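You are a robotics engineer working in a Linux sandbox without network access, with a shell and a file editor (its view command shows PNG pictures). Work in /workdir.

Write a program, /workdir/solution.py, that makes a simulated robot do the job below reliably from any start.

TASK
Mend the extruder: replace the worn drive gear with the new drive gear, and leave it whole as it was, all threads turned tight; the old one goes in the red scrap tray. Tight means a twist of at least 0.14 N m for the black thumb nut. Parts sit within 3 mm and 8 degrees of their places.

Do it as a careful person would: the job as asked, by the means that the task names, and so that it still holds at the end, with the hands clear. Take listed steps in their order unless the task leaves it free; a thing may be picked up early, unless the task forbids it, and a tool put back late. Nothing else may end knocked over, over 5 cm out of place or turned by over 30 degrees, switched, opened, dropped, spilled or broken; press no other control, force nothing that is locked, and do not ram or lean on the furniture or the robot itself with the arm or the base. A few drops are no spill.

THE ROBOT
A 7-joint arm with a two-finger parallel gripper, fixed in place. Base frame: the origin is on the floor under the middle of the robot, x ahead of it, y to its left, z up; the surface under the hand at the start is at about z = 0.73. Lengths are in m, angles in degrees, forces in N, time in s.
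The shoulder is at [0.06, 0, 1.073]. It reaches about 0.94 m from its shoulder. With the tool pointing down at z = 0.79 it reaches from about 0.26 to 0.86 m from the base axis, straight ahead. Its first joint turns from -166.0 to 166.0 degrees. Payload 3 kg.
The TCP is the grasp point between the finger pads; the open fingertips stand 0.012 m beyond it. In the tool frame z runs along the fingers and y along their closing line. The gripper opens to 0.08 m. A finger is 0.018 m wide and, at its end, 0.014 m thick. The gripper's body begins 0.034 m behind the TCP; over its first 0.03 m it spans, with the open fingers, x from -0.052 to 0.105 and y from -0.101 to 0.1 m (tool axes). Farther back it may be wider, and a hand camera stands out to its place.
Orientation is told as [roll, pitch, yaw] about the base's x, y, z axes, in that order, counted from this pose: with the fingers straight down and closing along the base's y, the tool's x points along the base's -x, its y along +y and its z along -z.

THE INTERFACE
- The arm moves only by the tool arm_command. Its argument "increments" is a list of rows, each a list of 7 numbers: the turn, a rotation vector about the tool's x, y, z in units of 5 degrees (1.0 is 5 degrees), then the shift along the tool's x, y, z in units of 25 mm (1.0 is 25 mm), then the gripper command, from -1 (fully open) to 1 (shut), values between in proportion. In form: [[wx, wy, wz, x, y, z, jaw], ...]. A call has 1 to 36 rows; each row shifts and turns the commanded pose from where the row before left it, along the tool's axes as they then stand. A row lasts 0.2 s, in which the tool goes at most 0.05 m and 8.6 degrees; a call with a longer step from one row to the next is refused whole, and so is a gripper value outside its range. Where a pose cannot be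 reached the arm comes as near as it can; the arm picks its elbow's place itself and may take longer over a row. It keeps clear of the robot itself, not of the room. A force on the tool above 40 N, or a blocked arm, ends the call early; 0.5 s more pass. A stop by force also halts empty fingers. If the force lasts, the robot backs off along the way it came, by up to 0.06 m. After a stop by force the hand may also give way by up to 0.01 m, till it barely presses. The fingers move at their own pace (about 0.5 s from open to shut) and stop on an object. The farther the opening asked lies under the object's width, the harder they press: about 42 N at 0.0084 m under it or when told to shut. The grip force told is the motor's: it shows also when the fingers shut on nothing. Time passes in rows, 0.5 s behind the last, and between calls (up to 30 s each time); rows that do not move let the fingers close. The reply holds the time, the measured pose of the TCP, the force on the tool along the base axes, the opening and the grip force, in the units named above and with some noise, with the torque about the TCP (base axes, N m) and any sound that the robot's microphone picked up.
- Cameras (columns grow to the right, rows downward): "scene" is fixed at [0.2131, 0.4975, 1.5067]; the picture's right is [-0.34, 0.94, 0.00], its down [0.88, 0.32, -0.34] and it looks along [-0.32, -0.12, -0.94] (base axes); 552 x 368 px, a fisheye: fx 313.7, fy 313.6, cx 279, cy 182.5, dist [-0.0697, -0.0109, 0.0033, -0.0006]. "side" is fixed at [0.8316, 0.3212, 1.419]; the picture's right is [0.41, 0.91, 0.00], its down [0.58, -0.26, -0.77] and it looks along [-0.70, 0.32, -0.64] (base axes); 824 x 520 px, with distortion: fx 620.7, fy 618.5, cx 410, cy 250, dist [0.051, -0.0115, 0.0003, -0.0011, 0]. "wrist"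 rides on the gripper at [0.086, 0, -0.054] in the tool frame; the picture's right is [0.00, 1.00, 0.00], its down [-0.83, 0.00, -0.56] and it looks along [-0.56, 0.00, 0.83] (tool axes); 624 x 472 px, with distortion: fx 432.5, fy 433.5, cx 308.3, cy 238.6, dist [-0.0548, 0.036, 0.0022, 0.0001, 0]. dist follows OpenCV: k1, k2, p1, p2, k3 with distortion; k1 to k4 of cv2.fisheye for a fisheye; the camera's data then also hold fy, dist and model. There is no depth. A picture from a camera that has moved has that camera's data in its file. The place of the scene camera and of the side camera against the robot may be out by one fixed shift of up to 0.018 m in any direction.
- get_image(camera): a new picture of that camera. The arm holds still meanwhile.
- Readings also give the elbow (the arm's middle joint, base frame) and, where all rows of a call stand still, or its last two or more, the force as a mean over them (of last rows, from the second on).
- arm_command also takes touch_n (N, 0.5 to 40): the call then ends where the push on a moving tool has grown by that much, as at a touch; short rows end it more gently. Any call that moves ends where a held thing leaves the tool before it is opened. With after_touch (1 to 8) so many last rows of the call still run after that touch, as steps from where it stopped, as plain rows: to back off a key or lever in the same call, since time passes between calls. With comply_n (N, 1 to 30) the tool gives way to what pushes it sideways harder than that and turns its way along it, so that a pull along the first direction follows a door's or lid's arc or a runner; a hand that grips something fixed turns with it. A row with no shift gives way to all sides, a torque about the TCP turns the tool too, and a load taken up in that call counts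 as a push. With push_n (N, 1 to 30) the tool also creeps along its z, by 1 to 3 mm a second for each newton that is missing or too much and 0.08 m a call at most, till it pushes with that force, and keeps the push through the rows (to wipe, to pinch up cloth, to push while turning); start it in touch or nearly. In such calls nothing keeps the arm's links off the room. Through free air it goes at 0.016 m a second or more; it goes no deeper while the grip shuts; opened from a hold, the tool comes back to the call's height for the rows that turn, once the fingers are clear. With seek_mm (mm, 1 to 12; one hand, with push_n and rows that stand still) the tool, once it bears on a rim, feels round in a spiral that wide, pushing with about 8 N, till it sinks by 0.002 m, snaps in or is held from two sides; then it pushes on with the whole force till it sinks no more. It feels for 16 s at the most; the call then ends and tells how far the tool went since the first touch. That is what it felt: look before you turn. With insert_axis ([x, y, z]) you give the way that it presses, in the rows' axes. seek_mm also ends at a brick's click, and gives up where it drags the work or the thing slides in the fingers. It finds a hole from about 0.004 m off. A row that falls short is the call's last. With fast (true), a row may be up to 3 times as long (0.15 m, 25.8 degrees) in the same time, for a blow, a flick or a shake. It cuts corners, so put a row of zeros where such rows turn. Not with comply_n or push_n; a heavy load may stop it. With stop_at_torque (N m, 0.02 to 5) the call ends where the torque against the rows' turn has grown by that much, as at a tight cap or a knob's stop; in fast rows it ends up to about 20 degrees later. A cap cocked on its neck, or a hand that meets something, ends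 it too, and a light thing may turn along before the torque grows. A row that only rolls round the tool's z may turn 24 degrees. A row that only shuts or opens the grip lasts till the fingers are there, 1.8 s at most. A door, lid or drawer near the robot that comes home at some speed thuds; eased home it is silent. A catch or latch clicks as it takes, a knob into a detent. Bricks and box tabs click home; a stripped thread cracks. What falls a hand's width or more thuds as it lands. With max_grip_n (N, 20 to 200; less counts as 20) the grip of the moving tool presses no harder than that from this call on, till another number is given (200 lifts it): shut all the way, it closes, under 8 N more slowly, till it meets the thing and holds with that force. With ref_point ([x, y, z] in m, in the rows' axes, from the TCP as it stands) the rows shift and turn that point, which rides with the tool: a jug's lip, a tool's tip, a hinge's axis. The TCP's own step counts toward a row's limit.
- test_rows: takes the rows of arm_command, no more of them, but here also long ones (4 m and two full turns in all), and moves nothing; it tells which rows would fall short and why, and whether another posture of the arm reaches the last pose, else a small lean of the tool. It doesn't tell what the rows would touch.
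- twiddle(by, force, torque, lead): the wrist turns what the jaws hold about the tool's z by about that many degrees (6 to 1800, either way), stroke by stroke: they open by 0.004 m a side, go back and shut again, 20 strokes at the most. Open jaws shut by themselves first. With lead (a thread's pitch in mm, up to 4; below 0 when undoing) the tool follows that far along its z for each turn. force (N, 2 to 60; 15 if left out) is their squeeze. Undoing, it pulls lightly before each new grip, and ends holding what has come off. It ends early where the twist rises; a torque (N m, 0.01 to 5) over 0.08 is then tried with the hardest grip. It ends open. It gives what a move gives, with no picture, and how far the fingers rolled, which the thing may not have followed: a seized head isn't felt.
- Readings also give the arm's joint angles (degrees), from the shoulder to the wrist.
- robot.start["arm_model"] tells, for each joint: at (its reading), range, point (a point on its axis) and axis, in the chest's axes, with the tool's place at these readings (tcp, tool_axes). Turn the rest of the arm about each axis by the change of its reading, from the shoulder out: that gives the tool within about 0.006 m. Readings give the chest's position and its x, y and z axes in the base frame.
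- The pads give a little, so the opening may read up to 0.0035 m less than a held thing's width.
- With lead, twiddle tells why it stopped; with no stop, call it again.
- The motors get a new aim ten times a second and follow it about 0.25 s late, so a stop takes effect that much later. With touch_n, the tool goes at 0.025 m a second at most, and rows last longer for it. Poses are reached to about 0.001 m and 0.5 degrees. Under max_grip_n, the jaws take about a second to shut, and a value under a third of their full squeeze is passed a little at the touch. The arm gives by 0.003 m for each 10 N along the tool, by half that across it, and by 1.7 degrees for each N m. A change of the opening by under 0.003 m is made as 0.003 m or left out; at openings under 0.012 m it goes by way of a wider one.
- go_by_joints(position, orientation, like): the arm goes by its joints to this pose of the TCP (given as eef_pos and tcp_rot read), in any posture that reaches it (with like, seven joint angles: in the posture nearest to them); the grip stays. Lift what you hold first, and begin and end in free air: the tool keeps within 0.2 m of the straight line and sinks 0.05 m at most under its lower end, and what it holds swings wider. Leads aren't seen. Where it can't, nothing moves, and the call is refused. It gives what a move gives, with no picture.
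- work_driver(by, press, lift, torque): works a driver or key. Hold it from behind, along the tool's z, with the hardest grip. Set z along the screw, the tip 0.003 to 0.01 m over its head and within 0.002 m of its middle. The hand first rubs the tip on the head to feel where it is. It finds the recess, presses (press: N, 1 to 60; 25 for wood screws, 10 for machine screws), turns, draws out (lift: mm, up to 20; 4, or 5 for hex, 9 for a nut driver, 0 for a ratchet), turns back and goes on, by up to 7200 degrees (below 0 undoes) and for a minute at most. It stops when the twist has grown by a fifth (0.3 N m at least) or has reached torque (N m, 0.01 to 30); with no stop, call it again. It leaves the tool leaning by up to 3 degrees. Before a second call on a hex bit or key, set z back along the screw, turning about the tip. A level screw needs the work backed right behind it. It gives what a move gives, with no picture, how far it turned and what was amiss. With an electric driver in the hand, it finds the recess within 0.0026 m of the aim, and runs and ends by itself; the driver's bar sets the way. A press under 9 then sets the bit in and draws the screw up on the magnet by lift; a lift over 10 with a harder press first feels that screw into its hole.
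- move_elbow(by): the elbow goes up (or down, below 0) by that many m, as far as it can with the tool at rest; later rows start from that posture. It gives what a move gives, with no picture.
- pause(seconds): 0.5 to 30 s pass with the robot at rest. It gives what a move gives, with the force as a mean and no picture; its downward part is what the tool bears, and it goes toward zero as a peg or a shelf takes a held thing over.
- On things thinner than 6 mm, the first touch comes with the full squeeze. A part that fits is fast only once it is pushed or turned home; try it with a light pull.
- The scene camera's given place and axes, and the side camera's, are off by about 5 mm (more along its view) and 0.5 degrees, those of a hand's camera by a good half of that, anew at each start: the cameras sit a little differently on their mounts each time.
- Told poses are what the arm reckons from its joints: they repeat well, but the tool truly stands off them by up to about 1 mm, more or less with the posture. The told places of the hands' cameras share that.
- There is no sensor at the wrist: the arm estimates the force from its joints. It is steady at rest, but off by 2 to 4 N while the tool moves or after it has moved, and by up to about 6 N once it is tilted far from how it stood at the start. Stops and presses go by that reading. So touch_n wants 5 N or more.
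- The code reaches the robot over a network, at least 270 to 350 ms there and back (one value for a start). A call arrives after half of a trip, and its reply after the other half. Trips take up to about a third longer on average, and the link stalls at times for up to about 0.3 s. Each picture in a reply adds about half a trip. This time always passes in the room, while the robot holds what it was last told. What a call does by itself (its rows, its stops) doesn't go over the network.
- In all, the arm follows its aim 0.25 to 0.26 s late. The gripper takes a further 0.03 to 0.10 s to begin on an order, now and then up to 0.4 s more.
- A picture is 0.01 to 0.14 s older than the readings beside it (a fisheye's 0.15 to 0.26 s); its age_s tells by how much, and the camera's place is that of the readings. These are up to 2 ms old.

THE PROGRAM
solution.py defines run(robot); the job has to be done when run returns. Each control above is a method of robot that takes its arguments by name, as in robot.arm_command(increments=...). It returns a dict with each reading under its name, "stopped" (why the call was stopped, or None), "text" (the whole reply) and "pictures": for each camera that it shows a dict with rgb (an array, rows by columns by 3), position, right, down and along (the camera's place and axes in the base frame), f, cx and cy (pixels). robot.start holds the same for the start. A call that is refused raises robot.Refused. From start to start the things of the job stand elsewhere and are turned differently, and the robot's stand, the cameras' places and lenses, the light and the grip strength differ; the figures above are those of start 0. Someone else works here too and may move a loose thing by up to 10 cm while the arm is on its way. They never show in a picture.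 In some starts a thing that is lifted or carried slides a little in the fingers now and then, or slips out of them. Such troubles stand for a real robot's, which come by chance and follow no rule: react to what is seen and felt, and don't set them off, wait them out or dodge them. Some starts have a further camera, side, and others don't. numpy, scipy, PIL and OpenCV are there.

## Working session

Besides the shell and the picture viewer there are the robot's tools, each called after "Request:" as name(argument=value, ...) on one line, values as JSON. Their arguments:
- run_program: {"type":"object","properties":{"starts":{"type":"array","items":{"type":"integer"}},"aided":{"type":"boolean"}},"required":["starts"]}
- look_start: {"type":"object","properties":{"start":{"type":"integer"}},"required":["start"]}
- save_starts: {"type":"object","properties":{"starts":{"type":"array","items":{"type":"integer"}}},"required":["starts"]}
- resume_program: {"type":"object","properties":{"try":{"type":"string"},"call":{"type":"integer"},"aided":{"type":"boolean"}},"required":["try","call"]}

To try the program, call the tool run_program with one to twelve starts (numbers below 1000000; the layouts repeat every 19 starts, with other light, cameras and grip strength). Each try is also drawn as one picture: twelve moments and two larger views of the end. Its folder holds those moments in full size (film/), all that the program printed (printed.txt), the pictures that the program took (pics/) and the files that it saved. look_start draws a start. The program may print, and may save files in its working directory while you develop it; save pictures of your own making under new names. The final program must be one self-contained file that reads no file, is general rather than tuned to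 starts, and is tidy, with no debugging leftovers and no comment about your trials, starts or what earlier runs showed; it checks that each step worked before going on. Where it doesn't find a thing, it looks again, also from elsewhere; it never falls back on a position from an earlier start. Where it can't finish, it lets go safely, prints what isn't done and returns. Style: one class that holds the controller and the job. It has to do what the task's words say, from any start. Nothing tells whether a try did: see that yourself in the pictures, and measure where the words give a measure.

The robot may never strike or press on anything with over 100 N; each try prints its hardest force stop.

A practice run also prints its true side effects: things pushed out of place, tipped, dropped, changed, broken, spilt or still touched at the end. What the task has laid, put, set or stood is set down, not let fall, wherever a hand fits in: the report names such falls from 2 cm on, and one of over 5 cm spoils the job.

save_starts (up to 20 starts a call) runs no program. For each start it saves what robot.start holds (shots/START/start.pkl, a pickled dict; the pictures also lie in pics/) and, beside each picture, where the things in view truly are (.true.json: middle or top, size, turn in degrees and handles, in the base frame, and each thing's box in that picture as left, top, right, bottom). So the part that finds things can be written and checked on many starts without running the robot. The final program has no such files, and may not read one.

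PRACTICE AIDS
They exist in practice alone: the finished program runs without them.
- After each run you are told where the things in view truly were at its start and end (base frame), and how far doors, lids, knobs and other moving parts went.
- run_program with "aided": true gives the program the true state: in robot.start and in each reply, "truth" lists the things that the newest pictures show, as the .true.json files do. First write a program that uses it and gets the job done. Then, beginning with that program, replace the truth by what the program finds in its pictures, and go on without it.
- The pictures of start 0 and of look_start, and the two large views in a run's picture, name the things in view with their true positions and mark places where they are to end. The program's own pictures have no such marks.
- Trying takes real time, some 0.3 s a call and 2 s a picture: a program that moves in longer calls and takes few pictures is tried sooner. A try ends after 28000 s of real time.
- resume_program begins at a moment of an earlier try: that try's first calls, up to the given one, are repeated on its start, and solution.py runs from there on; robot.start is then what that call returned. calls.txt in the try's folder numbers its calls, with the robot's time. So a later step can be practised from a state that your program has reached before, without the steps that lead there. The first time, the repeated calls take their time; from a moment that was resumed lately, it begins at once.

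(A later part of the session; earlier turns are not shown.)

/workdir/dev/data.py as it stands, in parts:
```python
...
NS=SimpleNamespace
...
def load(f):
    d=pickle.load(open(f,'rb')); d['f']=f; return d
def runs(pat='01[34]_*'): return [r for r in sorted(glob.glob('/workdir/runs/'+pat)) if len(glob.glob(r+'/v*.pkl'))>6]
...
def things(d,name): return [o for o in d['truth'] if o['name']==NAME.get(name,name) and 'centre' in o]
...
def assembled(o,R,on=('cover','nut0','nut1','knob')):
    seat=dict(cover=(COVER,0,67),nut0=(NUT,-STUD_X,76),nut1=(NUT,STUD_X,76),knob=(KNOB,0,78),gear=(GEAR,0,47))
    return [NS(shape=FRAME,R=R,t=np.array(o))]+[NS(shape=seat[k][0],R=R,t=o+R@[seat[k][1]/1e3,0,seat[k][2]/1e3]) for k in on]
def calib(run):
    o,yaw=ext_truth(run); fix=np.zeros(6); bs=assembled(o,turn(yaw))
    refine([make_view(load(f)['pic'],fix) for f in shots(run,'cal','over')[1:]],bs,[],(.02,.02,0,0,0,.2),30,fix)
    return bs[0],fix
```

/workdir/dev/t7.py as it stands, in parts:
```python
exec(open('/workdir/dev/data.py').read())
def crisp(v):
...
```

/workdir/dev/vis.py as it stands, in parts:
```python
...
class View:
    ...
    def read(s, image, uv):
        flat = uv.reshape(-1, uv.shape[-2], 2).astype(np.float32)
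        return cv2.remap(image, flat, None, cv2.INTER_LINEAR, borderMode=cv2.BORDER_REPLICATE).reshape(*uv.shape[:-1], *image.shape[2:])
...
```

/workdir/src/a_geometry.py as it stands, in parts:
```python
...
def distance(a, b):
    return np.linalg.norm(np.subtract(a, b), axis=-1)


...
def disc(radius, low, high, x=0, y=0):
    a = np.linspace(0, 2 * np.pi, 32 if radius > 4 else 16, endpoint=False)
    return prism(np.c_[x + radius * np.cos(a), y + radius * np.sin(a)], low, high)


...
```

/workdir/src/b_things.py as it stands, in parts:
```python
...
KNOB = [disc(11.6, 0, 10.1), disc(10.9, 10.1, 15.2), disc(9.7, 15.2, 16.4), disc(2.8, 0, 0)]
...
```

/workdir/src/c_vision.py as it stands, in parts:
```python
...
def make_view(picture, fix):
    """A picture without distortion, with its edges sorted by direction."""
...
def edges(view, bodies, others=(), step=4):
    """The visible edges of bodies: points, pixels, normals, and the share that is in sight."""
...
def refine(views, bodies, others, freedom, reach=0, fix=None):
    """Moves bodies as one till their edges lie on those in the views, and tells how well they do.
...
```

View /workdir/dev/a.png

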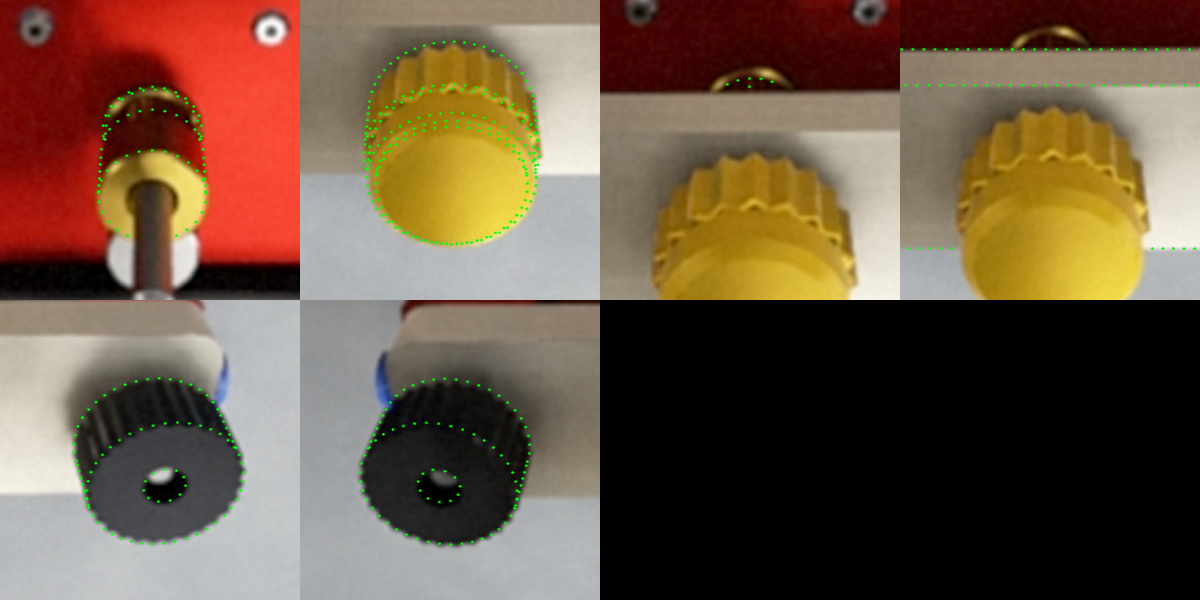

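```bash
cd /workdir && export OMP_NUM_THREADS=1; python - <<'EOF'
import json,glob,numpy as np
for s in range(19):
    th={}
    for f in glob.glob(f'shots/{s}/pics/*.true.json'):
        d=json.load(open(f))
        for o in (d if isinstance(d,list) else d.get('things',[])): th[o['name']]=o
    g=lambda n:(th.get(n) or {}).get('yaw')
    print(s,g('extruder cover'),g('new drive gear'),g('worn drive gear'),g('feed knob'),g('black thumb nut'),g('red scrap tray'))
EOF
cat > dev/t9.py <<'EOF'
exec(open('/workdir/dev/data.py').read())
models=dict(old=KNOB,two=[disc(11.3,0,10.1),disc(10.7,10.1,16.0),disc(2.8,0,0)],one=[disc(11,0,16),disc(2.8,0,0)],b=[disc(11.3,0,10.1),disc(10.9,10.1,15.6),disc(2.8,0,0)],c=[disc(11.2,0,10.1),disc(10.5,10.1,16.3),disc(2.8,0,0)])
res={k:[] for k in models}
for run in runs():
    fr,fix=calib(run)
    for f in sorted(glob.glob(run+'/v*.pkl')):
        d=load(f); t=things(d,'knob')
        if not t or t[0]['tilt']>3: continue
        c=np.array(t[0]['centre']); on=distance(c[:2],fr.t[:2])<0.003 and abs(c[2]-0.817)<0.0015
        if not(on or c[2]<0.7405) or distance(c,d['p'])<0.02: continue
        v=make_view(d['pic'],fix); others=assembled(fr.t,fr.R,('cover','nut0','nut1') if on else ())
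        for k,m in models.items():
            th=NS(shape=m,R=np.eye(3),t=np.array([*c[:2],0.808 if on else 0.73]))
            if edges(v,[th],others).share<0.9: break
            s=refine([v],[th],others,(0.02,0.02,0,0,0,0),4)
            res[k].append((s,on,*(th.t-c)[:2]*1e3,distance(c,v.eye)))
for k,r in res.items():
    r=np.array(r)
    for on in (0,1): q=r[r[:,1]==on]; print(k,on,len(q),np.percentile(q[:,0],[0,5,25,50]).round(2),q[:,2:4].std(0).round(2))
EOF
python dev/t9.py
```

```text
0 -11.0 -101.0 -11.0 -11.0 -11.0 -11.0
1 -9.0 121.0 -9.0 -9.0 -9.0 -133.0
2 10.0 -39.0 None 10.0 10.0 -107.0
3 -5.0 26.0 -5.0 -5.0 -5.0 176.0
4 -99.0 -28.0 -99.0 -99.0 -99.0 -110.0
5 8.0 173.0 None 8.0 8.0 62.0
6 9.0 88.0 9.0 9.0 9.0 53.0
7 -1.0 -155.0 -1.0 -1.0 -1.0 125.0
8 1.0 -150.0 1.0 1.0 1.0 0.0
9 -4.0 73.0 -4.0 -4.0 -4.0 175.0
10 -101.0 -119.0 -101.0 -101.0 -101.0 -179.0
11 -93.0 52.0 -93.0 -93.0 -93.0 29.0
12 -8.0 70.0 -8.0 -8.0 -8.0 -174.0
13 -3.0 166.0 -3.0 -3.0 -3.0 -168.0
14 -8.0 -140.0 -8.0 -8.0 -8.0 160.0
15 -6.0 18.0 -6.0 -6.0 -6.0 -6.0
16 -88.0 -148.0 -88.0 -88.0 -88.0 -126.0
17 -4.0 105.0 -4.0 -4.0 -4.0 -51.0
18 -35.0 148.0 -35.0 -35.0 -35.0 -70.0
old 0 203 [0.37 0.54 0.58 0.61] [0.78 0.69]
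old 1 121 [0.37 0.43 0.47 0.52] [0.73 0.67]
two 0 203 [0.51 0.56 0.6  0.64] [0.91 0.91]
two 1 121 [0.46 0.5  0.54 0.59] [0.75 0.66]
one 0 198 [0.47 0.6  0.69 0.72] [0.89 0.93]
one 1 121 [0.37 0.44 0.49 0.55] [0.77 0.69]
b 0 198 [0.51 0.59 0.63 0.66] [0.76 0.74]
b 1 121 [0.41 0.47 0.52 0.57] [0.89 0.61]
c 0 198 [0.46 0.5  0.55 0.59] [1.04 1.06]
c 1 121 [0.47 0.5  0.54 0.58] [0.84 0.74]
```

```bash
cd /workdir && ls runs; grep -l twiddle runs/*/solution.py | head -20; for r in $(grep -l twiddle runs/0{0,1}*/solution.py | head -8); do d=$(dirname $r); echo "== $d"; grep -i "twid\|twist\|rolled" $d/printed.txt | cut -c1-420 | head -8; done
```

```text
002_start0
003_start0
004_start0
005_start0
006_start0
007_start0
008_start0
009_start0
010_start0
011_start0
012_start0
013_start1
013_start4
014_start21
014_start22
014_start24
014_start25
014_start26
014_start27
014_start28
014_start29
014_start30
014_start31
014_start35
014_start37
015_start0
016_start0
runs/003_start0/solution.py
runs/004_start0/solution.py
runs/005_start0/solution.py
runs/006_start0/solution.py
runs/007_start0/solution.py
runs/009_start0/solution.py
== runs/003_start0
twiddle{'by': -360, 'force': 40, 'lead': -1.0} t 94.6 [0.3224, 0.6817, 0.8212] [0.0, 0.1, 169.2] F [-1.1, -2.0, -0.9] T [0.36, -0.05, 0.08] w 0.0311 0.0 j [50.0, 53.8, 25.6, 78.9, -25.9, 53.1, -87.2] stop None []
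      ['mean force: [-0.93, -2.03, -0.81]', 'fingers rolled: -360.0', 'strokes: 4']
twiddle{'by': -360, 'force': 20, 'lead': -1.0} t 130.5 [0.3215, 0.6821, 0.8222] [0.1, 0.3, 169.5] F [-1.0, -0.5, 0.5] T [0.19, 0.09, 0.13] w 0.0315 0.1 j [49.1, 54.1, 27.0, 78.9, -27.6, 53.6, -86.5] stop None []
      ['mean force: [-0.99, -0.47, 0.43]', 'fingers rolled: -360.0', 'strokes: 4']
== runs/004_start0
twiddle{'by': -1800, 'force': 20, 'lead': -1.0} t 193.8 [0.3217, 0.6821, 0.825] [0.7, 0.6, -79.7] F [-2.2, -0.7, -1.4] T [0.18, -0.13, -0.06] w 0.0313 0.0 j7 -189.6 
      ['mean force: [-2.2, -0.55, -1.57]', 'fingers rolled: -830.0', 'strokes: 6']
{'stopped': None, 'text': 'time: 193.8\neef_pos: [0.3217, 0.6821, 0.825]\ntcp_rot: [0.7, 0.6, -79.7]\nft_force: [-2.2, -0.7, -1.4]\nmean force: [-2.2, -0.55, -1.57]\nwrist_torque: [0.18, -0.13, -0.06]\ngripper_width: 0.0313\ngrip_force: 0.0\njoint angles: [37.8, 60.3, 44.0, 78.5, -45.4, 58.4, -189.6]\nelbow: [0.2651, 0.232, 1.178]\nchest position: [-0.0001, -0.0, 1.0729]\nchest axes: [[1.0, 0.0, 0.0], [0.0, 1.0, 0.0]
== runs/005_start0
twiddle{'by': -360, 'force': 20, 'lead': -0.8} t 233.8 [0.3227, 0.6818, 0.8245] [0.0, 0.1, 169.6] F [-0.2, -0.9, 0.2] T [0.13, 0.19, 0.04] w 0.0309 0.1 j7 -86.5 
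      ['mean force: [-0.26, -0.87, 0.16]', 'fingers rolled: -360.0', 'strokes: 4']
twiddle{'by': -360, 'force': 20, 'lead': -0.8} t 256.7 [0.3222, 0.6814, 0.8309] [0.2, -0.2, -80.4] F [-0.1, -1.7, -1.4] T [0.21, 0.12, -0.12] w 0.0189 19.7 j7 -189.4 it has come off its thread and is still held
      ['fingers rolled: -290.0', 'strokes: 3', 'stopped: it has come off its thread and is still held']
fingers rolled: -290.0
== runs/006_start0
twiddle{'by': -1800, 'force': 20, 'lead': -0.8} t 355.3 [0.2455, 0.6967, 0.8214] [0.0, 0.2, -70.9] F [-2.2, -1.0, -1.2] T [0.14, -0.01, -0.01] w 0.0315 0.1 j7 -191.2 
      ['mean force: [-2.22, -0.97, -1.18]', 'fingers rolled: -840.0', 'strokes: 6']
twiddle{'by': -1800, 'force': 20, 'lead': -0.8} t 425.5 [0.2456, 0.6966, 0.8232] [0.0, -0.7, -70.6] F [-0.8, -0.1, -0.8] T [0.1, 0.06, -0.11] w 0.0315 0.1 j7 -191.6 
      ['mean force: [-0.97, -0.24, -0.83]', 'fingers rolled: -900.0', 'strokes: 6']
twiddle{'by': -1800, 'force': 20, 'lead': -0.8} t 455.4 [0.2459, 0.697, 0.8295] [-0.1, -0.7, -70.6] F [-0.6, -0.9, 0.0] T [0.25, 0.05, -0.1] w 0.0195 20.2 j7 -191.8 it has come off its thread and is still held
      ['fingers rolled: -360.0', 'strokes: 3', 'stopped: it has come off its thread and is still held']
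== runs/007_start0
twiddle{'by': 1800, 'force': 20, 'lead': 0.8, 'torque': 0.2} t 727.5 [0.3224, 0.6816, 0.8212] [0.2, 0.6, -42.3] F [-0.9, -1.1, -0.2] T [0.33, -0.09, -0.09] w 0.0302 0.0 j7 108.9 
      ['mean force: [-0.99, -1.1, -0.13]', 'fingers rolled: 1110.0', 'strokes: 7']
twiddle{'by': 1800, 'force': 20, 'lead': 0.8, 'torque': 0.2} t 797.6 [0.322, 0.6818, 0.8186] [0.6, 0.4, -42.4] F [0.3, -2.0, -0.5] T [0.35, 0.19, -0.04] w 0.0304 0.0 j7 109.2 
      ['mean force: [0.35, -1.97, -0.46]', 'fingers rolled: 1080.0', 'strokes: 7']
twiddle{'by': 1800, 'force': 20, 'lead': 0.8, 'torque': 0.2} t 821.7 [0.3219, 0.6819, 0.8186] [-0.2, -0.4, 146.2] F [0.9, -1.1, -0.1] T [0.19, 0.19, -0.05] w 0.0313 0.1 j7 -62.6 the twist at the wrist rose to the torque asked for
      ['mean force: [0.92, -1.16, -0.02]', 'fingers rolled: 42.0', 'strokes: 2', 'stopped: the twist at the wrist rose to the torque asked for']
fingers rolled: 42.0
stopped: the twist at the wrist rose to the torque asked for
== runs/009_start0
twiddle{'by': 200, 'force': 20, 'lead': 0.8, 'torque': 0.14} t 1044.2 [0.3212, 0.682, 0.8205] [0.1, 0.0, 164.5] F [-0.3, -1.8, -2.9] T [0.24, 0.07, -0.08] w 0.03 0.1 j7 -80.6 the twist at the wrist rose to the torque asked for
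      ['mean force: [-0.16, -1.82, -2.76]', 'fingers rolled: 12.0', 'strokes: 2', 'stopped: the twist at the wrist rose to the torque asked for']
twiddle{'by': 200, 'force': 20, 'lead': 0.8, 'torque': 0.2} t 1058.7 [0.3223, 0.6814, 0.8199] [0.1, -0.1, -13.9] F [0.1, -1.3, -1.2] T [0.26, 0.03, -0.07] w 0.0311 0.0 j7 82.1 
      ['mean force: [-0.12, -0.91, -1.31]', 'fingers rolled: 200.0', 'strokes: 2']
twiddle{'by': 200, 'force': 20, 'lead': 0.8, 'torque': 0.3} t 1077.9 [0.3225, 0.6816, 0.82] [0.0, 0.0, -14.3] F [-0.9, -1.4, -1.5] T [0.34, -0.05, 0.07] w 0.0311 0.0 j7 82.7 
      ['mean force: [-1.04, -1.4, -1.42]', 'fingers rolled: 200.0', 'strokes: 2']
twiddle{'by': 200, 'force': 20, 'lead': 0.8, 'torque': 0.5} t 1095.1 [0.321, 0.6814, 0.8198] [0.1, 0.1, -13.6] F [0.4, -2.1, -1.6] T [0.29, 0.15, -0.07] w 0.0311 0.1 j7 82.3 
      ['mean force: [0.13, -1.39, -1.39]', 'fingers rolled: 200.0', 'strokes: 2']
```

```bash
cd /workdir && cat dev/e8.py dev/e9.py; cat runs/011*/printed.txt runs/012*/printed.txt 2>/dev/null | cut -c1-200 | head -120
```

```text
def run(robot):
    b=B(robot); b.jaw=1
    C=np.array([0.2835,0.6883,0.801]); ey=-11
    R9=tool_rot(ey+90)
    quiet=lambda tag:None
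    show=b.show
    def gear(): return [(o['centre'],o['tilt']) for o in b.last['truth'] if 'new' in o['name']]
    for dx,dy,mode in [(0,1.3,'seek'),(1.5,0,'seek'),(-2,1,'seek'),(0,-2.5,'seek'),(2,2,'seek'),(0,1.2,'comply'),(1.2,0,'comply'),(-1.2,0,'comply'),(0,-1.2,'comply')]:
        T=np.array([C[0]+dx/1000,C[1]+dy/1000,0.])
        b.show=quiet
        b.move(T+[0,0,0.845],R9,step=0.005)
        b.move(T+[0,0,0.842],R9,step=0.002)
        b.move(T+[0,0,0.839],R9,step=0.002)
        p0=b.p
        b.move(b.p-[0,0,0.008],b.R,step=0.001,touch_n=6)
        l=b.last
        print('off',dx,dy,mode,'before',np.round((p0-C)[:2]*1000,1),'after',np.round((b.p-C)[:2]*1000,1),'z',b.p[2],'F',l['ft_force'],(l['stopped'] or '')[:20],gear(),l['time'])
        if l['stopped']:
            if mode=='seek': b.last=robot.arm_command(increments=[[0,0,0,0,0,0,1.]]*3,push_n=6,seek_mm=4)
            else: b.last=robot.arm_command(increments=[[0,0,0,0,0,0,1.]]*12,push_n=7,comply_n=2)
            show('   '+mode); print('   ',np.round((b.p-C)[:2]*1000,1),b.last['stopped'],gear())
        b.move([b.p[0],b.p[1],0.845],b.R,step=0.004)
    b.snap('g_end')
def run(robot):
    b=B(robot)
    C=np.array([0.2837,0.6898,0.801]); ey=-11
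    ux=np.array([np.cos(np.radians(ey)),np.sin(np.radians(ey)),0]); uy=np.array([-ux[1],ux[0],0])
    at=lambda x,y,z: np.array([C[0],C[1],z])+ux*x+uy*y
    # side views of the hand
    cam=robot.start['pictures']['side']; a=cam['along']; az=np.degrees(np.arctan2(a[1],a[0]))
    P=np.array([0.52,0.47,1.12])
    b.move([0.2,0.5,1.12],tool_rot(60))
    b.move(P,tool_rot(az-90,0,-38)); b.snap('h0','side')
    b.move(P,tool_rot(az,30,0)); b.snap('h1','side')
    b.move(P,tool_rot(az-90)); 
    show=b.show; b.show=lambda t:None
    # feel the hand's back (-x), front (+x) and flank against the knob (top 0.825, r 0.012)
    b.jaw=1-0.03/0.04
    def probe(yaw,xt,yt,tag):
        R=tool_rot(yaw)
        # knob under tool point (xt,yt)
        T=at(0,0,0)-R@np.array([xt,yt,0]); T[2]=0.87
        b.move([b.p[0],b.p[1],max(b.p[2],0.87)]); b.move(T,R)
        b.move([T[0],T[1],0.802],R,step=0.01,touch_n=8)
        if not b.last['stopped']: b.move([T[0],T[1],0.746],R,step=0.004,touch_n=6)
        l=b.last
        print(tag,xt,yt,'z',l['eef_pos'][2],'underside at',round(0.825-l['eef_pos'][2],4),(l['stopped'] or '')[:20],l['ft_force'],l['wrist_torque'])
    for x in (0.046,0.05,0.056,0.062,0.07): probe(ey+90,-x,0,'back')
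    b.move([b.p[0],b.p[1],0.87])
    for y in (0.075,0.09,0.105,0.115): probe(ey+180,0,-y,'flank')
    b.move([b.p[0],b.p[1],0.87])
    for x in (0.05,0.065,0.08,0.095,0.11,0.125): probe(ey+270,x,0,'front')
    b.move([b.p[0],b.p[1],0.87])
off 0 1.3 seek before [0.3 0.9] after [0.6 0.6] z 0.8346 F [-0.9, -1.5, 1.4] stopped in row 9: th [([0.284, 0.69, 0.826], 0)] 616.0
   seek t 622.0 [0.2836, 0.6886, 0.7951] [0.2, -0.3, 79.0] F [-0.2, -0.6, 0.5] T [-0.06, 0.07, 0.08] w 0.0132 41.4 j7 1.7 stopped in row 3: it sank and bears again, or is held from two sides; 
      ['mean force: [-0.91, -1.65, 2.48]', 'the tool went since the first touch: [-0.0006, -0.0003, -0.0396]']
    [0.1 0.3] stopped in row 3: it sank and bears again, or is held from two sides; the commanded pose is now the measured one [([0.284, 0.69, 0.787], 0)]
off 1.5 0 seek before [1.3 0.1] after [0.7 0.5] z 0.8345 F [-0.4, -2.2, 1.8] stopped in row 9: th [([0.284, 0.69, 0.826], 0)] 632.0
   seek t 638.1 [0.2835, 0.6887, 0.7952] [-0.1, 0.2, 79.0] F [2.1, -2.8, 1.2] T [0.37, 0.32, 0.09] w 0.0132 42.4 j7 1.9 stopped in row 3: it sank and bears again, or is held from two sides; 
      ['mean force: [-0.06, -1.6, 2.68]', 'the tool went since the first touch: [-0.0006, 0.0002, -0.0394]']
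    [0.  0.4] stopped in row 3: it sank and bears again, or is held from two sides; the commanded pose is now the measured one [([0.284, 0.69, 0.787], 0)]
off -2 1 seek before [-1.   1.1] after [-0.5  1.3] z 0.8349 F [-1.1, -1.6, 1.3] stopped in row 8: th [([0.283, 0.69, 0.826], 0)] 647.9
   seek t 655.1 [0.2834, 0.6885, 0.7951] [-0.2, 0.0, 79.0] F [-0.8, -2.6, 1.2] T [0.23, -0.05, 0.02] w 0.0132 41.8 j7 2.1 stopped in row 3: it sank and bears again, or is held from two sides; 
      ['mean force: [-0.44, -3.16, 2.86]', 'the tool went since the first touch: [0.0006, -0.0011, -0.0402]']
    [-0.1  0.2] stopped in row 3: it sank and bears again, or is held from two sides; the commanded pose is now the measured one [([0.283, 0.69, 0.787], 0)]
off 0 -2.5 seek before [ 0.2 -2.4] after [ 0.3 -2.2] z 0.8362 F [0.1, -0.3, 0.1] stopped in row 8: th [([0.284, 0.687, 0.827], 0)] 664.7
   seek t 670.9 [0.2835, 0.6884, 0.7949] [0.0, -0.6, 79.0] F [0.6, -2.7, 0.3] T [0.57, 0.11, -0.01] w 0.0132 42.2 j7 2.0 stopped in row 3: it sank and bears again, or is held from two sides; 
      ['mean force: [-0.08, -0.71, 2.01]', 'the tool went since the first touch: [-0.0003, 0.001, -0.0399]']
    [0.  0.1] stopped in row 3: it sank and bears again, or is held from two sides; the commanded pose is now the measured one [([0.284, 0.69, 0.787], 0)]
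off 2 2 seek before [2.1 2.1] after [2.  2.4] z 0.8359 F [0.0, -0.9, 0.8] stopped in row 8: th [([0.286, 0.692, 0.828], 1)] 680.7
   seek t 688.0 [0.2835, 0.6887, 0.795] [-0.2, -0.4, 79.0] F [-1.3, -1.8, 0.5] T [0.19, -0.05, 0.14] w 0.0132 41.6 j7 2.2 stopped in row 3: it sank and bears again, or is held from two sides; 
      ['mean force: [-0.64, -1.46, 3.26]', 'the tool went since the first touch: [-0.002, -0.0022, -0.041]']
    [0.  0.4] stopped in row 3: it sank and bears again, or is held from two sides; the commanded pose is now the measured one [([0.284, 0.69, 0.787], 0)]
off 0 1.2 comply before [0.2 1. ] after [0.1 1. ] z 0.8341 F [-1.6, -2.0, -0.4] stopped in row 9: th [([0.284, 0.69, 0.826], 1)] 698.4
   comply t 701.8 [0.2834, 0.6884, 0.812] [-0.4, 0.0, 79.0] F [0.4, -1.6, -0.2] T [0.21, 0.15, 0.12] w 0.0132 42.3 j7 2.2 
      ['mean force: [-0.62, -2.04, 1.85]']
    [-0.1  0.1] None [([0.284, 0.69, 0.803], 1)]
off 1.2 0 comply before [ 1.5 -0.5] after [ 0.9 -0.2] z 0.8347 F [-0.2, -1.2, 0.7] stopped in row 9: th [([0.284, 0.689, 0.826], 0)] 711.2
   comply t 714.5 [0.2837, 0.6882, 0.8184] [0.3, -0.1, 79.5] F [0.2, -0.4, 1.1] T [0.09, 0.15, 0.14] w 0.0132 41.8 j7 1.2 
      ['mean force: [-0.92, -0.21, 1.88]']
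    [ 0.2 -0.1] None [([0.284, 0.689, 0.81], 0)]
off -1.2 0 comply before [-1.4 -0.6] after [-0.3  0.3] z 0.8315 F [1.7, 1.3, 0.9]  [([0.283, 0.689, 0.823], 0)] 723.3
off 0 -1.2 comply before [ 0.6 -1.7] after [ 0.4 -0.5] z 0.8344 F [-0.8, -0.5, 1.8] stopped in row 8: th [([0.284, 0.689, 0.826], 1)] 731.6
   comply t 735.0 [0.2835, 0.6883, 0.8177] [-0.4, -0.3, 79.3] F [0.9, -1.5, 0.3] T [0.3, 0.05, 0.0] w 0.0132 41.9 j7 1.9 
      ['mean force: [-0.98, 0.12, 1.86]']
    [0. 0.] None [([0.284, 0.689, 0.809], 1)]
move t 2.6 [0.2001, 0.5, 1.1197] [0.0, 0.3, 60.3] F [-0.8, -0.5, 0.8] T [0.03, 0.1, -0.09] w 0.08 0.0 j7 13.2 
move t 5.7 [0.5202, 0.4692, 1.1211] [-38.0, -0.1, 65.2] F [-1.0, 0.2, 1.2] T [-0.04, 0.06, 0.18] w 0.08 0.0 j7 5.8 
move t 9.8 [0.5196, 0.4699, 1.1194] [-0.2, 29.8, 155.8] F [-0.5, -1.0, 0.6] T [0.27, 0.19, 0.14] w 0.08 0.0 j7 -89.7 
move t 14.2 [0.5199, 0.47, 1.1197] [-0.4, 0.2, 65.2] F [-1.2, -0.3, -1.2] T [0.14, 0.15, -0.11] w 0.08 0.1 j7 -19.3 
back -0.046 0 z 0.7802 underside at 0.0448 stopped in row 7: th [-2.1, -1.2, -1.0] [0.2, -0.09, 0.07]
back -0.05 0 z 0.78 underside at 0.045 stopped in row 7: th [-0.5, -1.7, 0.1] [0.22, 0.15, 0.06]
back -0.056 0 z 0.7798 underside at 0.0452 stopped in row 7: th [0.4, -2.5, 0.5] [0.21, 0.26, 0.07]
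back -0.062 0 z 0.7792 underside at 0.0458 stopped in row 9: th [-0.2, -0.7, -0.1] [0.15, 0.07, 0.08]
back -0.07 0 z 0.7454 underside at 0.0796  [-1.8, -0.5, 1.2] [0.19, -0.17, 0.09]
flank 0 -0.075 z 0.7906 underside at 0.0344 stopped in row 5: th [-0.7, 0.0, 0.0] [0.13, 0.08, 0.11]
flank 0 -0.09 z 0.7903 underside at 0.0347 stopped in row 5: th [-1.5, -1.7, 4.0] [0.37, 0.01, 0.02]
flank 0 -0.105 z 0.7879 underside at 0.0371 stopped in row 6: th [-1.3, -4.8, 1.8] [0.66, -0.08, 0.11]
flank 0 -0.115 z 0.7456 underside at 0.0794  [0.4, -1.0, 0.4] [0.18, 0.19, 0.05]
front 0.05 0 z 0.7478 underside at 0.0772 stopped in row 14: t [-0.6, -0.2, 0.8] [0.11, 0.11, 0.03]
front 0.065 0 z 0.7548 underside at 0.0702 stopped in row 14: t [-1.2, 0.6, 1.9] [0.28, -0.21, 0.12]
front 0.08 0 z 0.7699 underside at 0.0551 stopped in row 11: t [-0.1, -1.4, 3.7] [0.42, -0.03, 0.0]
front 0.095 0 z 0.7763 underside at 0.0487 stopped in row 8: th [-1.6, -1.7, 1.1] [0.37, -0.06, -0.02]
front 0.11 0 z 0.7696 underside at 0.0554 stopped in row 10: t [-1.6, -1.1, -0.1] [0.25, -0.08, -0.07]
front 0.125 0 z 0.7458 underside at 0.0792  [0.3, -0.6, 1.0] [0.19, 0.05, 0.1]
```

```bash
cd /workdir && cat runs/008*/printed.txt | cut -c1-220 | head -60; echo ======; cat runs/009*/printed.txt | cut -c1-220 | head -80; cat dev/e6.py dev/e7.py
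```

```text
grip t 823.5 [0.3217, 0.6821, 0.8184] [-0.2, -0.4, 146.2] F [0.6, -1.6, 0.3] T [0.33, 0.09, 0.02] w 0.0191 42.1 j7 -62.6 
      ['mean force: [0.95, -1.14, 0.14]']
undo slowly
turn -0.5 {} yaw 146.7 Tz -0.17 F [1.0, 0.4, 0.4] 42.1 None [] [([0.322, 0.682, 0.813], -86.0)]
turn -0.5 {} yaw 147.3 Tz -0.1 F [0.6, 0.4, 0.1] 42.4 None [] [([0.322, 0.682, 0.813], -86.0)]
turn -0.5 {} yaw 147.5 Tz 0.13 F [0.6, -2.2, 1.1] 41.9 None [] [([0.322, 0.682, 0.813], -86.0)]
turn -0.5 {} yaw 147.9 Tz -0.16 F [1.5, 0.7, -0.3] 42.0 None [] [([0.322, 0.682, 0.813], -86.0)]
turn -0.5 {} yaw 148.5 Tz -0.03 F [1.8, -2.3, 1.6] 42.1 None [] [([0.322, 0.682, 0.813], -86.0)]
turn -0.5 {} yaw 149.1 Tz -0.08 F [1.3, -0.2, 0.3] 41.7 None [] [([0.322, 0.682, 0.813], -86.0)]
turn -0.5 {} yaw 149.6 Tz 0.01 F [0.9, -1.9, 0.6] 42.0 None [] [([0.322, 0.682, 0.813], -86.0)]
turn -0.5 {} yaw 150.1 Tz -0.13 F [1.5, -0.1, 0.5] 41.9 None [] [([0.322, 0.682, 0.813], -86.0)]
turn -0.5 {} yaw 150.6 Tz 0.01 F [0.4, -2.4, 1.1] 42.1 None [] [([0.322, 0.682, 0.813], -86.0)]
turn -0.5 {} yaw 151.2 Tz 0.03 F [0.2, -2.3, 1.0] 42.3 None [] [([0.322, 0.682, 0.813], -86.0)]
turn -3 {} yaw 154.1 Tz 0.0 F [-1.8, -2.5, 0.2] 41.7 None [] [([0.322, 0.682, 0.813], -84.0)]
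turn -3 {} yaw 157.0 Tz -0.12 F [0.4, -1.5, 1.1] 41.7 None [] [([0.322, 0.682, 0.813], -82.0)]
turn -3 {} yaw 160.1 Tz -0.02 F [0.1, -2.2, 0.0] 42.2 None [] [([0.322, 0.682, 0.813], -79.0)]
turn -3 {} yaw 163.0 Tz -0.14 F [0.2, 0.4, -0.6] 41.3 None [] [([0.322, 0.682, 0.813], -76.0)]
turn -3 {} yaw 166.1 Tz 0.07 F [0.6, -3.1, 0.2] 42.0 None [] [([0.322, 0.682, 0.813], -73.0)]
tighten slowly
turn 3 {} yaw 163.5 Tz 0.29 F [1.0, -3.4, 0.8] 42.4 None [] [([0.322, 0.682, 0.813], -76.0)]
turn 3 {} yaw 160.6 Tz 0.24 F [-0.2, -4.0, 1.2] 41.9 None [] [([0.322, 0.682, 0.813], -78.0)]
turn 3 {} yaw 157.3 Tz 0.18 F [0.4, -3.1, 0.5] 42.1 None [] [([0.322, 0.682, 0.813], -81.0)]
turn 1 {} yaw 156.4 Tz 0.14 F [1.0, -3.2, 1.6] 42.0 None [] [([0.322, 0.682, 0.813], -82.0)]
turn 1 {} yaw 155.5 Tz 0.08 F [1.0, -1.4, 0.9] 42.2 None [] [([0.322, 0.682, 0.813], -82.0)]
turn 1 {} yaw 154.5 Tz 0.12 F [1.6, 0.3, -1.1] 42.1 None [] [([0.322, 0.682, 0.813], -82.0)]
turn 1 {} yaw 153.6 Tz 0.16 F [-0.4, -1.1, -1.1] 41.4 None [] [([0.322, 0.682, 0.813], -83.0)]
turn 1 {} yaw 152.7 Tz 0.12 F [0.5, -0.1, -1.2] 41.8 None [] [([0.322, 0.682, 0.813], -84.0)]
turn 1 {} yaw 151.8 Tz 0.15 F [-0.8, -1.7, 0.1] 41.6 None [] [([0.322, 0.682, 0.813], -84.0)]
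turn 1 {} yaw 150.6 Tz 0.17 F [-0.4, 0.0, -0.7] 41.6 None [] [([0.322, 0.682, 0.813], -85.0)]
turn 1 {} yaw 149.7 Tz 0.15 F [-1.8, -2.3, -0.9] 42.3 None [] [([0.322, 0.682, 0.813], -86.0)]
turn 1 {} yaw 148.8 Tz 0.16 F [-2.0, -0.8, -1.1] 41.5 None [] [([0.322, 0.682, 0.813], -86.0)]
turn 1 {} yaw 147.5 Tz 0.16 F [-0.9, -2.0, -0.7] 42.3 None [] [([0.322, 0.682, 0.813], -87.0)]
turn 1 {} yaw 146.6 Tz 0.26 F [0.0, -2.6, 0.0] 42.6 None [] [([0.322, 0.682, 0.813], -88.0)]
turn 1 {} yaw 145.7 Tz 0.33 F [-0.5, -2.7, -0.4] 42.2 None [] [([0.322, 0.682, 0.813], -88.0)]
turn 1 {} yaw 144.8 Tz 0.27 F [0.8, -2.9, 0.0] 42.1 None [] [([0.322, 0.682, 0.813], -89.0)]
turn 1 {} yaw 143.4 Tz 0.14 F [0.9, -1.8, -0.4] 41.8 None [] [([0.322, 0.682, 0.813], -90.0)]
turn 1 {} yaw 142.6 Tz 0.24 F [0.4, -2.5, -0.5] 41.8 None [] [([0.322, 0.682, 0.813], -90.0)]
turn 1 {} yaw 141.8 Tz 0.2 F [0.4, -1.7, -1.3] 42.2 None [] [([0.322, 0.682, 0.813], -90.0)]
turn 1 {} yaw 140.7 Tz 0.16 F [0.7, -2.1, -0.9] 42.3 None [] [([0.322, 0.682, 0.813], -91.0)]
turn 1 {} yaw 139.8 Tz 0.19 F [-1.4, -0.2, -1.1] 42.4 None [] [([0.322, 0.682, 0.813], -92.0)]
turn 1 {} yaw 138.8 Tz 0.22 F [-1.0, 1.3, -0.6] 41.8 None [] [([0.322, 0.682, 0.813], -92.0)]
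turn 1 {} yaw 137.5 Tz 0.19 F [0.3, -2.9, 1.7] 41.8 None [] [([0.322, 0.682, 0.813], -93.0)]
turn 1 {} yaw 136.6 Tz 0.22 F [-0.9, -4.0, -0.1] 42.0 None [] [([0.322, 0.682, 0.813], -93.0)]
turn 1 {} yaw 135.7 Tz 0.13 F [-0.3, -3.8, -0.1] 41.8 None [] [([0.322, 0.682, 0.813], -93.0)]
turn 5 {} yaw 130.4 Tz 0.13 F [1.4, -7.9, 1.5] 41.9 None [] [([0.322, 0.682, 0.813], -93.0)]
turn 5 {} yaw 125.4 Tz -0.1 F [1.9, -0.8, -1.5] 41.9 None [] [([0.322, 0.682, 0.813], -93.0)]
turn 5 {} yaw 120.5 Tz -0.05 F [2.6, -0.2, 0.8] 41.5 None [] [([0.322, 0.682, 0.813], -93.0)]
turn 5 {} yaw 115.6 Tz 0.03 F [-0.9, -3.3, -0.1] 42.2 None [] [([0.322, 0.682, 0.813], -94.0)]
turn 5 {} yaw 110.5 Tz 0.01 F [-0.1, -4.0, -1.0] 41.6 None [] [([0.322, 0.682, 0.813], -94.0)]
turn 5 {} yaw 105.5 Tz 0.1 F [1.4, -4.4, -0.2] 41.6 None [] [([0.322, 0.682, 0.813], -94.0)]
======
move t 823.3 [0.3219, 0.6821, 0.8207] [-0.2, -0.4, 146.2] F [0.8, 0.1, -0.7] T [0.16, 0.26, -0.1] w 0.0313 0.0 j7 -62.6 
free
turn 36 36 {'stop_at_torque': 0.05} yaw 146.1 Tz -0.01 F [0.2, -2.7, 0.1] w 0.0313  [] [-87.0]
move t 834.1 [0.3215, 0.6822, 0.8205] [-0.3, -0.2, 146.2] F [0.3, -2.5, 0.1] T [0.26, 0.05, -0.01] w 0.0313 0.1 j7 -62.5 
turn 36 36 {'stop_at_torque': 0.08} yaw 179.7 Tz 0.16 F [0.0, -2.0, 0.5] w 0.0313 stopped in row 3: th [] [-87.0]
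move t 839.3 [0.3215, 0.6815, 0.8203] [0.3, 0.0, 146.0] F [-1.2, -2.5, -0.5] T [0.39, -0.08, 0.06] w 0.0313 0.0 j7 -62.6 
turn 36 36 {'stop_at_torque': 0.1} yaw 171.4 Tz 0.09 F [-1.1, -1.0, -0.8] w 0.0313 stopped in row 12: t [] [-87.0]
move t 846.1 [0.3225, 0.6822, 0.8203] [0.0, -0.3, 145.9] F [0.3, -1.3, 0.2] T [0.19, 0.19, 0.1] w 0.0313 0.0 j7 -62.7 
turn 36 36 {'stop_at_torque': 0.14} yaw 146.0 Tz 0.02 F [-1.1, -1.3, 0.1] w 0.0313  [] [-87.0]
move t 856.8 [0.3218, 0.6814, 0.8199] [0.2, 0.3, 146.1] F [-0.2, -0.4, -0.2] T [0.13, 0.17, -0.02] w 0.0313 0.1 j7 -62.7 
turn 36 36 {'stop_at_torque': 0.2} yaw 146.2 Tz 0.02 F [0.5, -0.1, 0.0] w 0.0313  [] [-87.0]
move t 867.6 [0.3216, 0.6817, 0.8198] [-0.3, -0.2, 145.8] F [0.1, -0.1, -0.1] T [0.12, 0.06, -0.01] w 0.0313 0.1 j7 -62.6 
turn -25 5 {} yaw 171.0 Tz -0.09 F [3.0, 2.1, 0.4] w 0.0189  [] [-67.0]
turn 54 36 {'stop_at_torque': 0.1} yaw 168.1 Tz 0.02 F [1.3, -3.3, 0.6] w 0.0189 stopped in row 3: th [] [-70.0]
  back t 875.5 [0.3225, 0.6822, 0.8207] [-0.1, 0.0, 146.0] F [-1.4, -3.2, -1.3] T [0.38, -0.06, -0.07] w 0.0309 0.1 j7 -63.0 
  nut [-70.0]
turn -25 5 {} yaw 171.1 Tz -0.08 F [-1.6, -2.7, 1.0] w 0.0189  [] [-45.0]
turn 54 36 {'stop_at_torque': 0.14} yaw 160.8 Tz 0.04 F [0.0, -3.5, 1.2] w 0.0189 stopped in row 9: th [] [-55.0]
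  back t 884.6 [0.3218, 0.6812, 0.82] [0.0, 0.0, 145.7] F [-0.7, -3.3, 0.1] T [0.43, -0.01, 0.06] w 0.0309 0.0 j7 -62.7 
  nut [-55.0]
turn -25 5 {} yaw 170.9 Tz -0.06 F [-0.6, -1.4, -0.7] w 0.0187  [] [-30.0]
turn 54 36 {'stop_at_torque': 0.2} yaw 155.1 Tz 0.13 F [-0.5, -2.0, -1.0] w 0.0187 stopped in row 11: t [] [-46.0]
  back t 894.4 [0.3223, 0.6818, 0.82] [0.0, 0.0, 146.0] F [-0.6, -2.1, -0.4] T [0.34, 0.17, 0.15] w 0.0307 0.1 j7 -63.1 
  nut [-46.0]
turn -25 5 {} yaw 171.1 Tz 0.04 F [-0.9, -1.0, -0.8] w 0.0189  [] [-21.0]
turn 54 36 {'stop_at_torque': 0.25} yaw 117.3 Tz -0.03 F [0.0, -0.7, 0.5] w 0.0189  [] [-75.0]
  back t 909.1 [0.3224, 0.6819, 0.8201] [0.0, 0.0, 145.8] F [-0.5, -1.7, -0.5] T [0.29, 0.06, 0.11] w 0.0309 0.1 j7 -62.9 
  nut [-75.0]
turn -25 5 {} yaw 170.6 Tz 0.04 F [-0.4, -0.8, 0.1] w 0.0189  [] [-50.0]
turn 54 36 {'stop_at_torque': 0.3} yaw 126.1 Tz -0.09 F [0.2, -0.8, -1.2] w 0.0189 stopped in row 32: t [] [-84.0]
  back t 923.6 [0.3217, 0.6822, 0.8203] [0.0, 0.1, 146.3] F [-0.7, -2.1, -0.4] T [0.46, -0.03, 0.04] w 0.0309 0.1 j7 -63.4 
  nut [-84.0]
turn -25 5 {} yaw 170.9 Tz 0.0 F [-0.1, -2.7, -0.4] w 0.0189  [] [-66.0]
turn 54 36 {'stop_at_torque': 0.35} yaw 151.5 Tz -0.03 F [-0.7, -2.7, 0.4] w 0.0189 stopped in row 14: t [] [-85.0]
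  back t 934.6 [0.3218, 0.682, 0.8199] [0.1, 0.1, 146.1] F [-0.4, -2.1, -1.4] T [0.35, 0.03, 0.08] w 0.0309 0.0 j7 -63.3 
  nut [-85.0]
turn -25 5 {} yaw 170.8 Tz 0.07 F [0.0, -1.0, -0.3] w 0.0189  [] [-67.0]
turn 54 36 {'stop_at_torque': 0.4} yaw 117.5 Tz 0.19 F [0.0, -2.2, 0.1] w 0.0189  [] [-93.0]
  back t 949.3 [0.3215, 0.6823, 0.8201] [0.0, 0.1, 146.3] F [-0.9, -2.7, -2.0] T [0.48, -0.04, 0.02] w 0.0309 0.0 j7 -63.4 
  nut [-93.0]
turn -25 5 {} yaw 170.9 Tz 0.02 F [-0.1, -2.5, 0.4] w 0.0189  [] [-69.0]
turn 54 36 {'stop_at_torque': 0.5} yaw 117.4 Tz 0.09 F [-0.1, -1.9, 0.2] w 0.0189  [] [-93.0]
  back t 967.6 [0.3212, 0.6823, 0.8201] [0.0, 0.0, 146.3] F [0.6, -1.9, -0.3] T [0.28, 0.19, -0.15] w 0.0309 0.1 j7 -63.5 
  nut [-93.0]
turn -25 5 {} yaw 170.9 Tz -0.05 F [-2.0, -1.7, -1.4] w 0.0189  [] [-69.0]
turn 54 36 {'stop_at_torque': 0.14} yaw 162.3 Tz 0.02 F [0.0, -3.6, 0.0] w 0.0189 stopped in row 7: th [] [-77.0]
  back t 976.9 [0.3215, 0.6822, 0.82] [0.0, 0.0, 145.9] F [0.3, -2.3, -1.1] T [0.35, 0.0, -0.15] w 0.0309 0.0 j7 -63.2 
  nut [-77.0]
turn -25 5 {} yaw 171.1 Tz 0.07 F [-0.9, -0.8, -0.6] w 0.0189  [] [-52.0]
turn 54 36 {'stop_at_torque': 0.2} yaw 128.4 Tz -0.17 F [-1.7, -0.1, -0.2] w 0.0189 stopped in row 30: t [] [-82.0]
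  back t 991.1 [0.3214, 0.6826, 0.8202] [0.0, 0.1, 146.3] F [-1.0, -1.4, -0.8] T [0.34, 0.01, -0.12] w 0.0309 0.1 j7 -63.5 
  nut [-82.0]
turn -25 5 {} yaw 171.0 Tz -0.07 F [0.6, -3.5, -0.3] w 0.0189  [] [-65.0]
turn 54 36 {'stop_at_torque': 0.25} yaw 155.3 Tz -0.07 F [0.0, -3.0, -0.3] w 0.0189 stopped in row 12: t [] [-80.0]
  back t 1001.0 [0.3214, 0.682, 0.8197] [0.1, 0.0, 145.9] F [1.2, -2.2, 0.5] T [0.25, 0.29, 0.04] w 0.0309 0.1 j7 -63.2 
  nut [-80.0]
turn -25 5 {} yaw 170.9 Tz 0.01 F [-1.0, 0.1, 0.0] w 0.0189  [] [-56.0]
turn 54 36 {'stop_at_torque': 0.3} yaw 125.8 Tz 0.03 F [0.3, -1.8, -1.5] w 0.0189 stopped in row 31: t [] [-84.0]
  back t 1016.8 [0.3216, 0.6825, 0.8201] [0.0, 0.1, 146.5] F [0.8, -2.0, -1.2] T [0.35, 0.09, -0.11] w 0.0309 0.0 j7 -63.8 
  nut [-84.0]
turn -25 5 {} yaw 171.4 Tz -0.01 F [0.1, -0.6, -0.3] w 0.0189  [] [-66.0]
turn 54 36 {'stop_at_torque': 0.35} yaw 140.5 Tz -0.03 F [0.1, -0.9, -0.9] w 0.0189 stopped in row 22: t [] [-92.0]
  back t 1029.5 [0.321, 0.6826, 0.8203] [0.0, 0.0, 146.2] F [1.2, -1.4, 0.9] T [0.27, 0.18, 0.05] w 0.0309 0.0 j7 -63.5 
  nut [-92.0]
turn -40 5 {} yaw -173.5 Tz 0.05 F [-3.2, -7.2, 0.4] w 0.0189  [] [-54.0]
twiddle{'by': 200, 'force': 20, 'lead': 0.8, 'torque': 0.14} t 1044.2 [0.3212, 0.682, 0.8205] [0.1, 0.0, 164.5] F [-0.3, -1.8, -2.9] T [0.24, 0.07, -0.08] w 0.03 0.1 j7 -80.6 the twist at the wrist rose to the torque ask
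      ['mean force: [-0.16, -1.82, -2.76]', 'fingers rolled: 12.0', 'strokes: 2', 'stopped: the twist at the wrist rose to the torque asked for']
  nut [-73.0]
  back t 1045.7 [0.3209, 0.6818, 0.8205] [0.1, -0.1, 146.1] F [-0.6, -1.4, -0.3] T [0.19, 0.05, -0.12] w 0.03 0.1 j7 -63.6 
turn -40 5 {} yaw -173.8 Tz -0.01 F [-0.5, -2.5, -0.9] w 0.0189  [] [-33.0]
twiddle{'by': 200, 'force': 20, 'lead': 0.8, 'torque': 0.2} t 1058.7 [0.3223, 0.6814, 0.8199] [0.1, -0.1, -13.9] F [0.1, -1.3, -1.2] T [0.26, 0.03, -0.07] w 0.0311 0.0 j7 82.1 
      ['mean force: [-0.12, -0.91, -1.31]', 'fingers rolled: 200.0', 'strokes: 2']
  nut [-80.0]
  back t 1064.2 [0.3221, 0.6816, 0.8199] [0.1, 0.2, 146.2] F [0.4, -1.1, -0.5] T [0.34, 0.02, 0.0] w 0.0311 0.0 j7 -63.4 
turn -40 5 {} yaw -174.0 Tz 0.05 F [0.1, 1.3, -1.6] w 0.0189  [] [-41.0]
twiddle{'by': 200, 'force': 20, 'lead': 0.8, 'torque': 0.3} t 1077.9 [0.3225, 0.6816, 0.82] [0.0, 0.0, -14.3] F [-0.9, -1.4, -1.5] T [0.34, -0.05, 0.07] w 0.0311 0.0 j7 82.7 
      ['mean force: [-1.04, -1.4, -1.42]', 'fingers rolled: 200.0', 'strokes: 2']
  nut [-80.0]
  back t 1083.5 [0.3224, 0.6817, 0.8195] [0.2, 0.1, 146.3] F [-0.1, -0.9, -0.6] T [0.1, -0.02, 0.0] w 0.0311 0.0 j7 -63.5 
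turn -40 5 {} yaw -173.8 Tz 0.09 F [-0.2, -2.8, -0.9] w 0.0189  [] [-41.0]
def run(robot):
    b=B(robot)
    def yawof():
        return [o['yaw'] for o in b.last['truth'] if 'nut' in o['name'] and o['centre'][2]>0.8]
    def turn(d,n=1,quiet=False,**k):
        b.last=robot.arm_command(increments=[[0,0,d/5/n,0,0,0,b.jaw]]*n,**k)
        l=b.last
        if not quiet: print('turn',d,n,k,'yaw',l['tcp_rot'][2],'Tz',l['wrist_torque'][2],'F',l['ft_force'],'w',l['gripper_width'],(l['stopped'] or '')[:20],[x for x in l['text'].split('\n') if 'heard' in x],yawof())
    b.jaw=1-0.031/0.04
    b.move(b.p+[0,0,0.002])
    print('free'); 
    for X in (0.05,0.08,0.1,0.14,0.2):
        turn(-36,3,True); turn(36,36,stop_at_torque=X); b.move(b.p,tool_rot(146))
    for X in (0.1,0.14,0.2,0.25,0.3,0.35,0.4,0.5,0.14,0.2,0.25,0.3,0.35):
        b.jaw=1; turn(0,1,True)
        turn(-25,5)
        turn(54,36,stop_at_torque=X)
        b.jaw=1-0.031/0.04; turn(0,1,True); b.move(b.p,tool_rot(146),tag='  back'); print('  nut',yawof())
    for X in (0.14,0.2,0.3,0.5):
        b.jaw=1; turn(0,1,True)
        turn(-40,5)
        b.do('twiddle',by=200,force=20,lead=0.8,torque=X); print('  nut',yawof())
        b.jaw=1-0.031/0.04;b.move([b.p[0],b.p[1],0.8205],tool_rot(146),tag='  back')
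def run(robot):
    b=B(robot); b.jaw=1
    C=np.array([0.2837,0.6898,0.801]); ey=-11
    R9=tool_rot(ey+90)
    quiet=lambda tag:None
    show=b.show
    def gear(): return [(o['centre'],o['tilt']) for o in b.last['truth'] if 'new' in o['name']]
    for dx,dy in [(0,0),(0,-0.5),(0,-1),(0,-1.5),(0,-2),(0.5,-1),(-0.5,-1),(1,-1),(-1,-1),(1.5,-1),(-1.5,-1),(0,0.5),(0,1),(0,-2.5),(0,-3)]:
        T=np.array([C[0]+dx/1000,C[1]+dy/1000,0.])
        b.show=quiet
        b.move(T+[0,0,0.845],R9,step=0.005)
        b.move(T+[0,0,0.842],R9,step=0.002)
        b.move(T+[0,0,0.839],R9,step=0.002)
        p0=b.p
        b.move(b.p-[0,0,0.012],b.R,step=0.001,touch_n=6)
        l=b.last
        print('off',dx,dy,'before',np.round((p0-C)[:2]*1000,1),'after',np.round((b.p-C)[:2]*1000,1),'z',b.p[2],'F',l['ft_force'],(l['stopped'] or '')[:20],gear())
        b.move(b.p+[0,0,0.012],b.R,step=0.003)
    b.snap('g_end')
```

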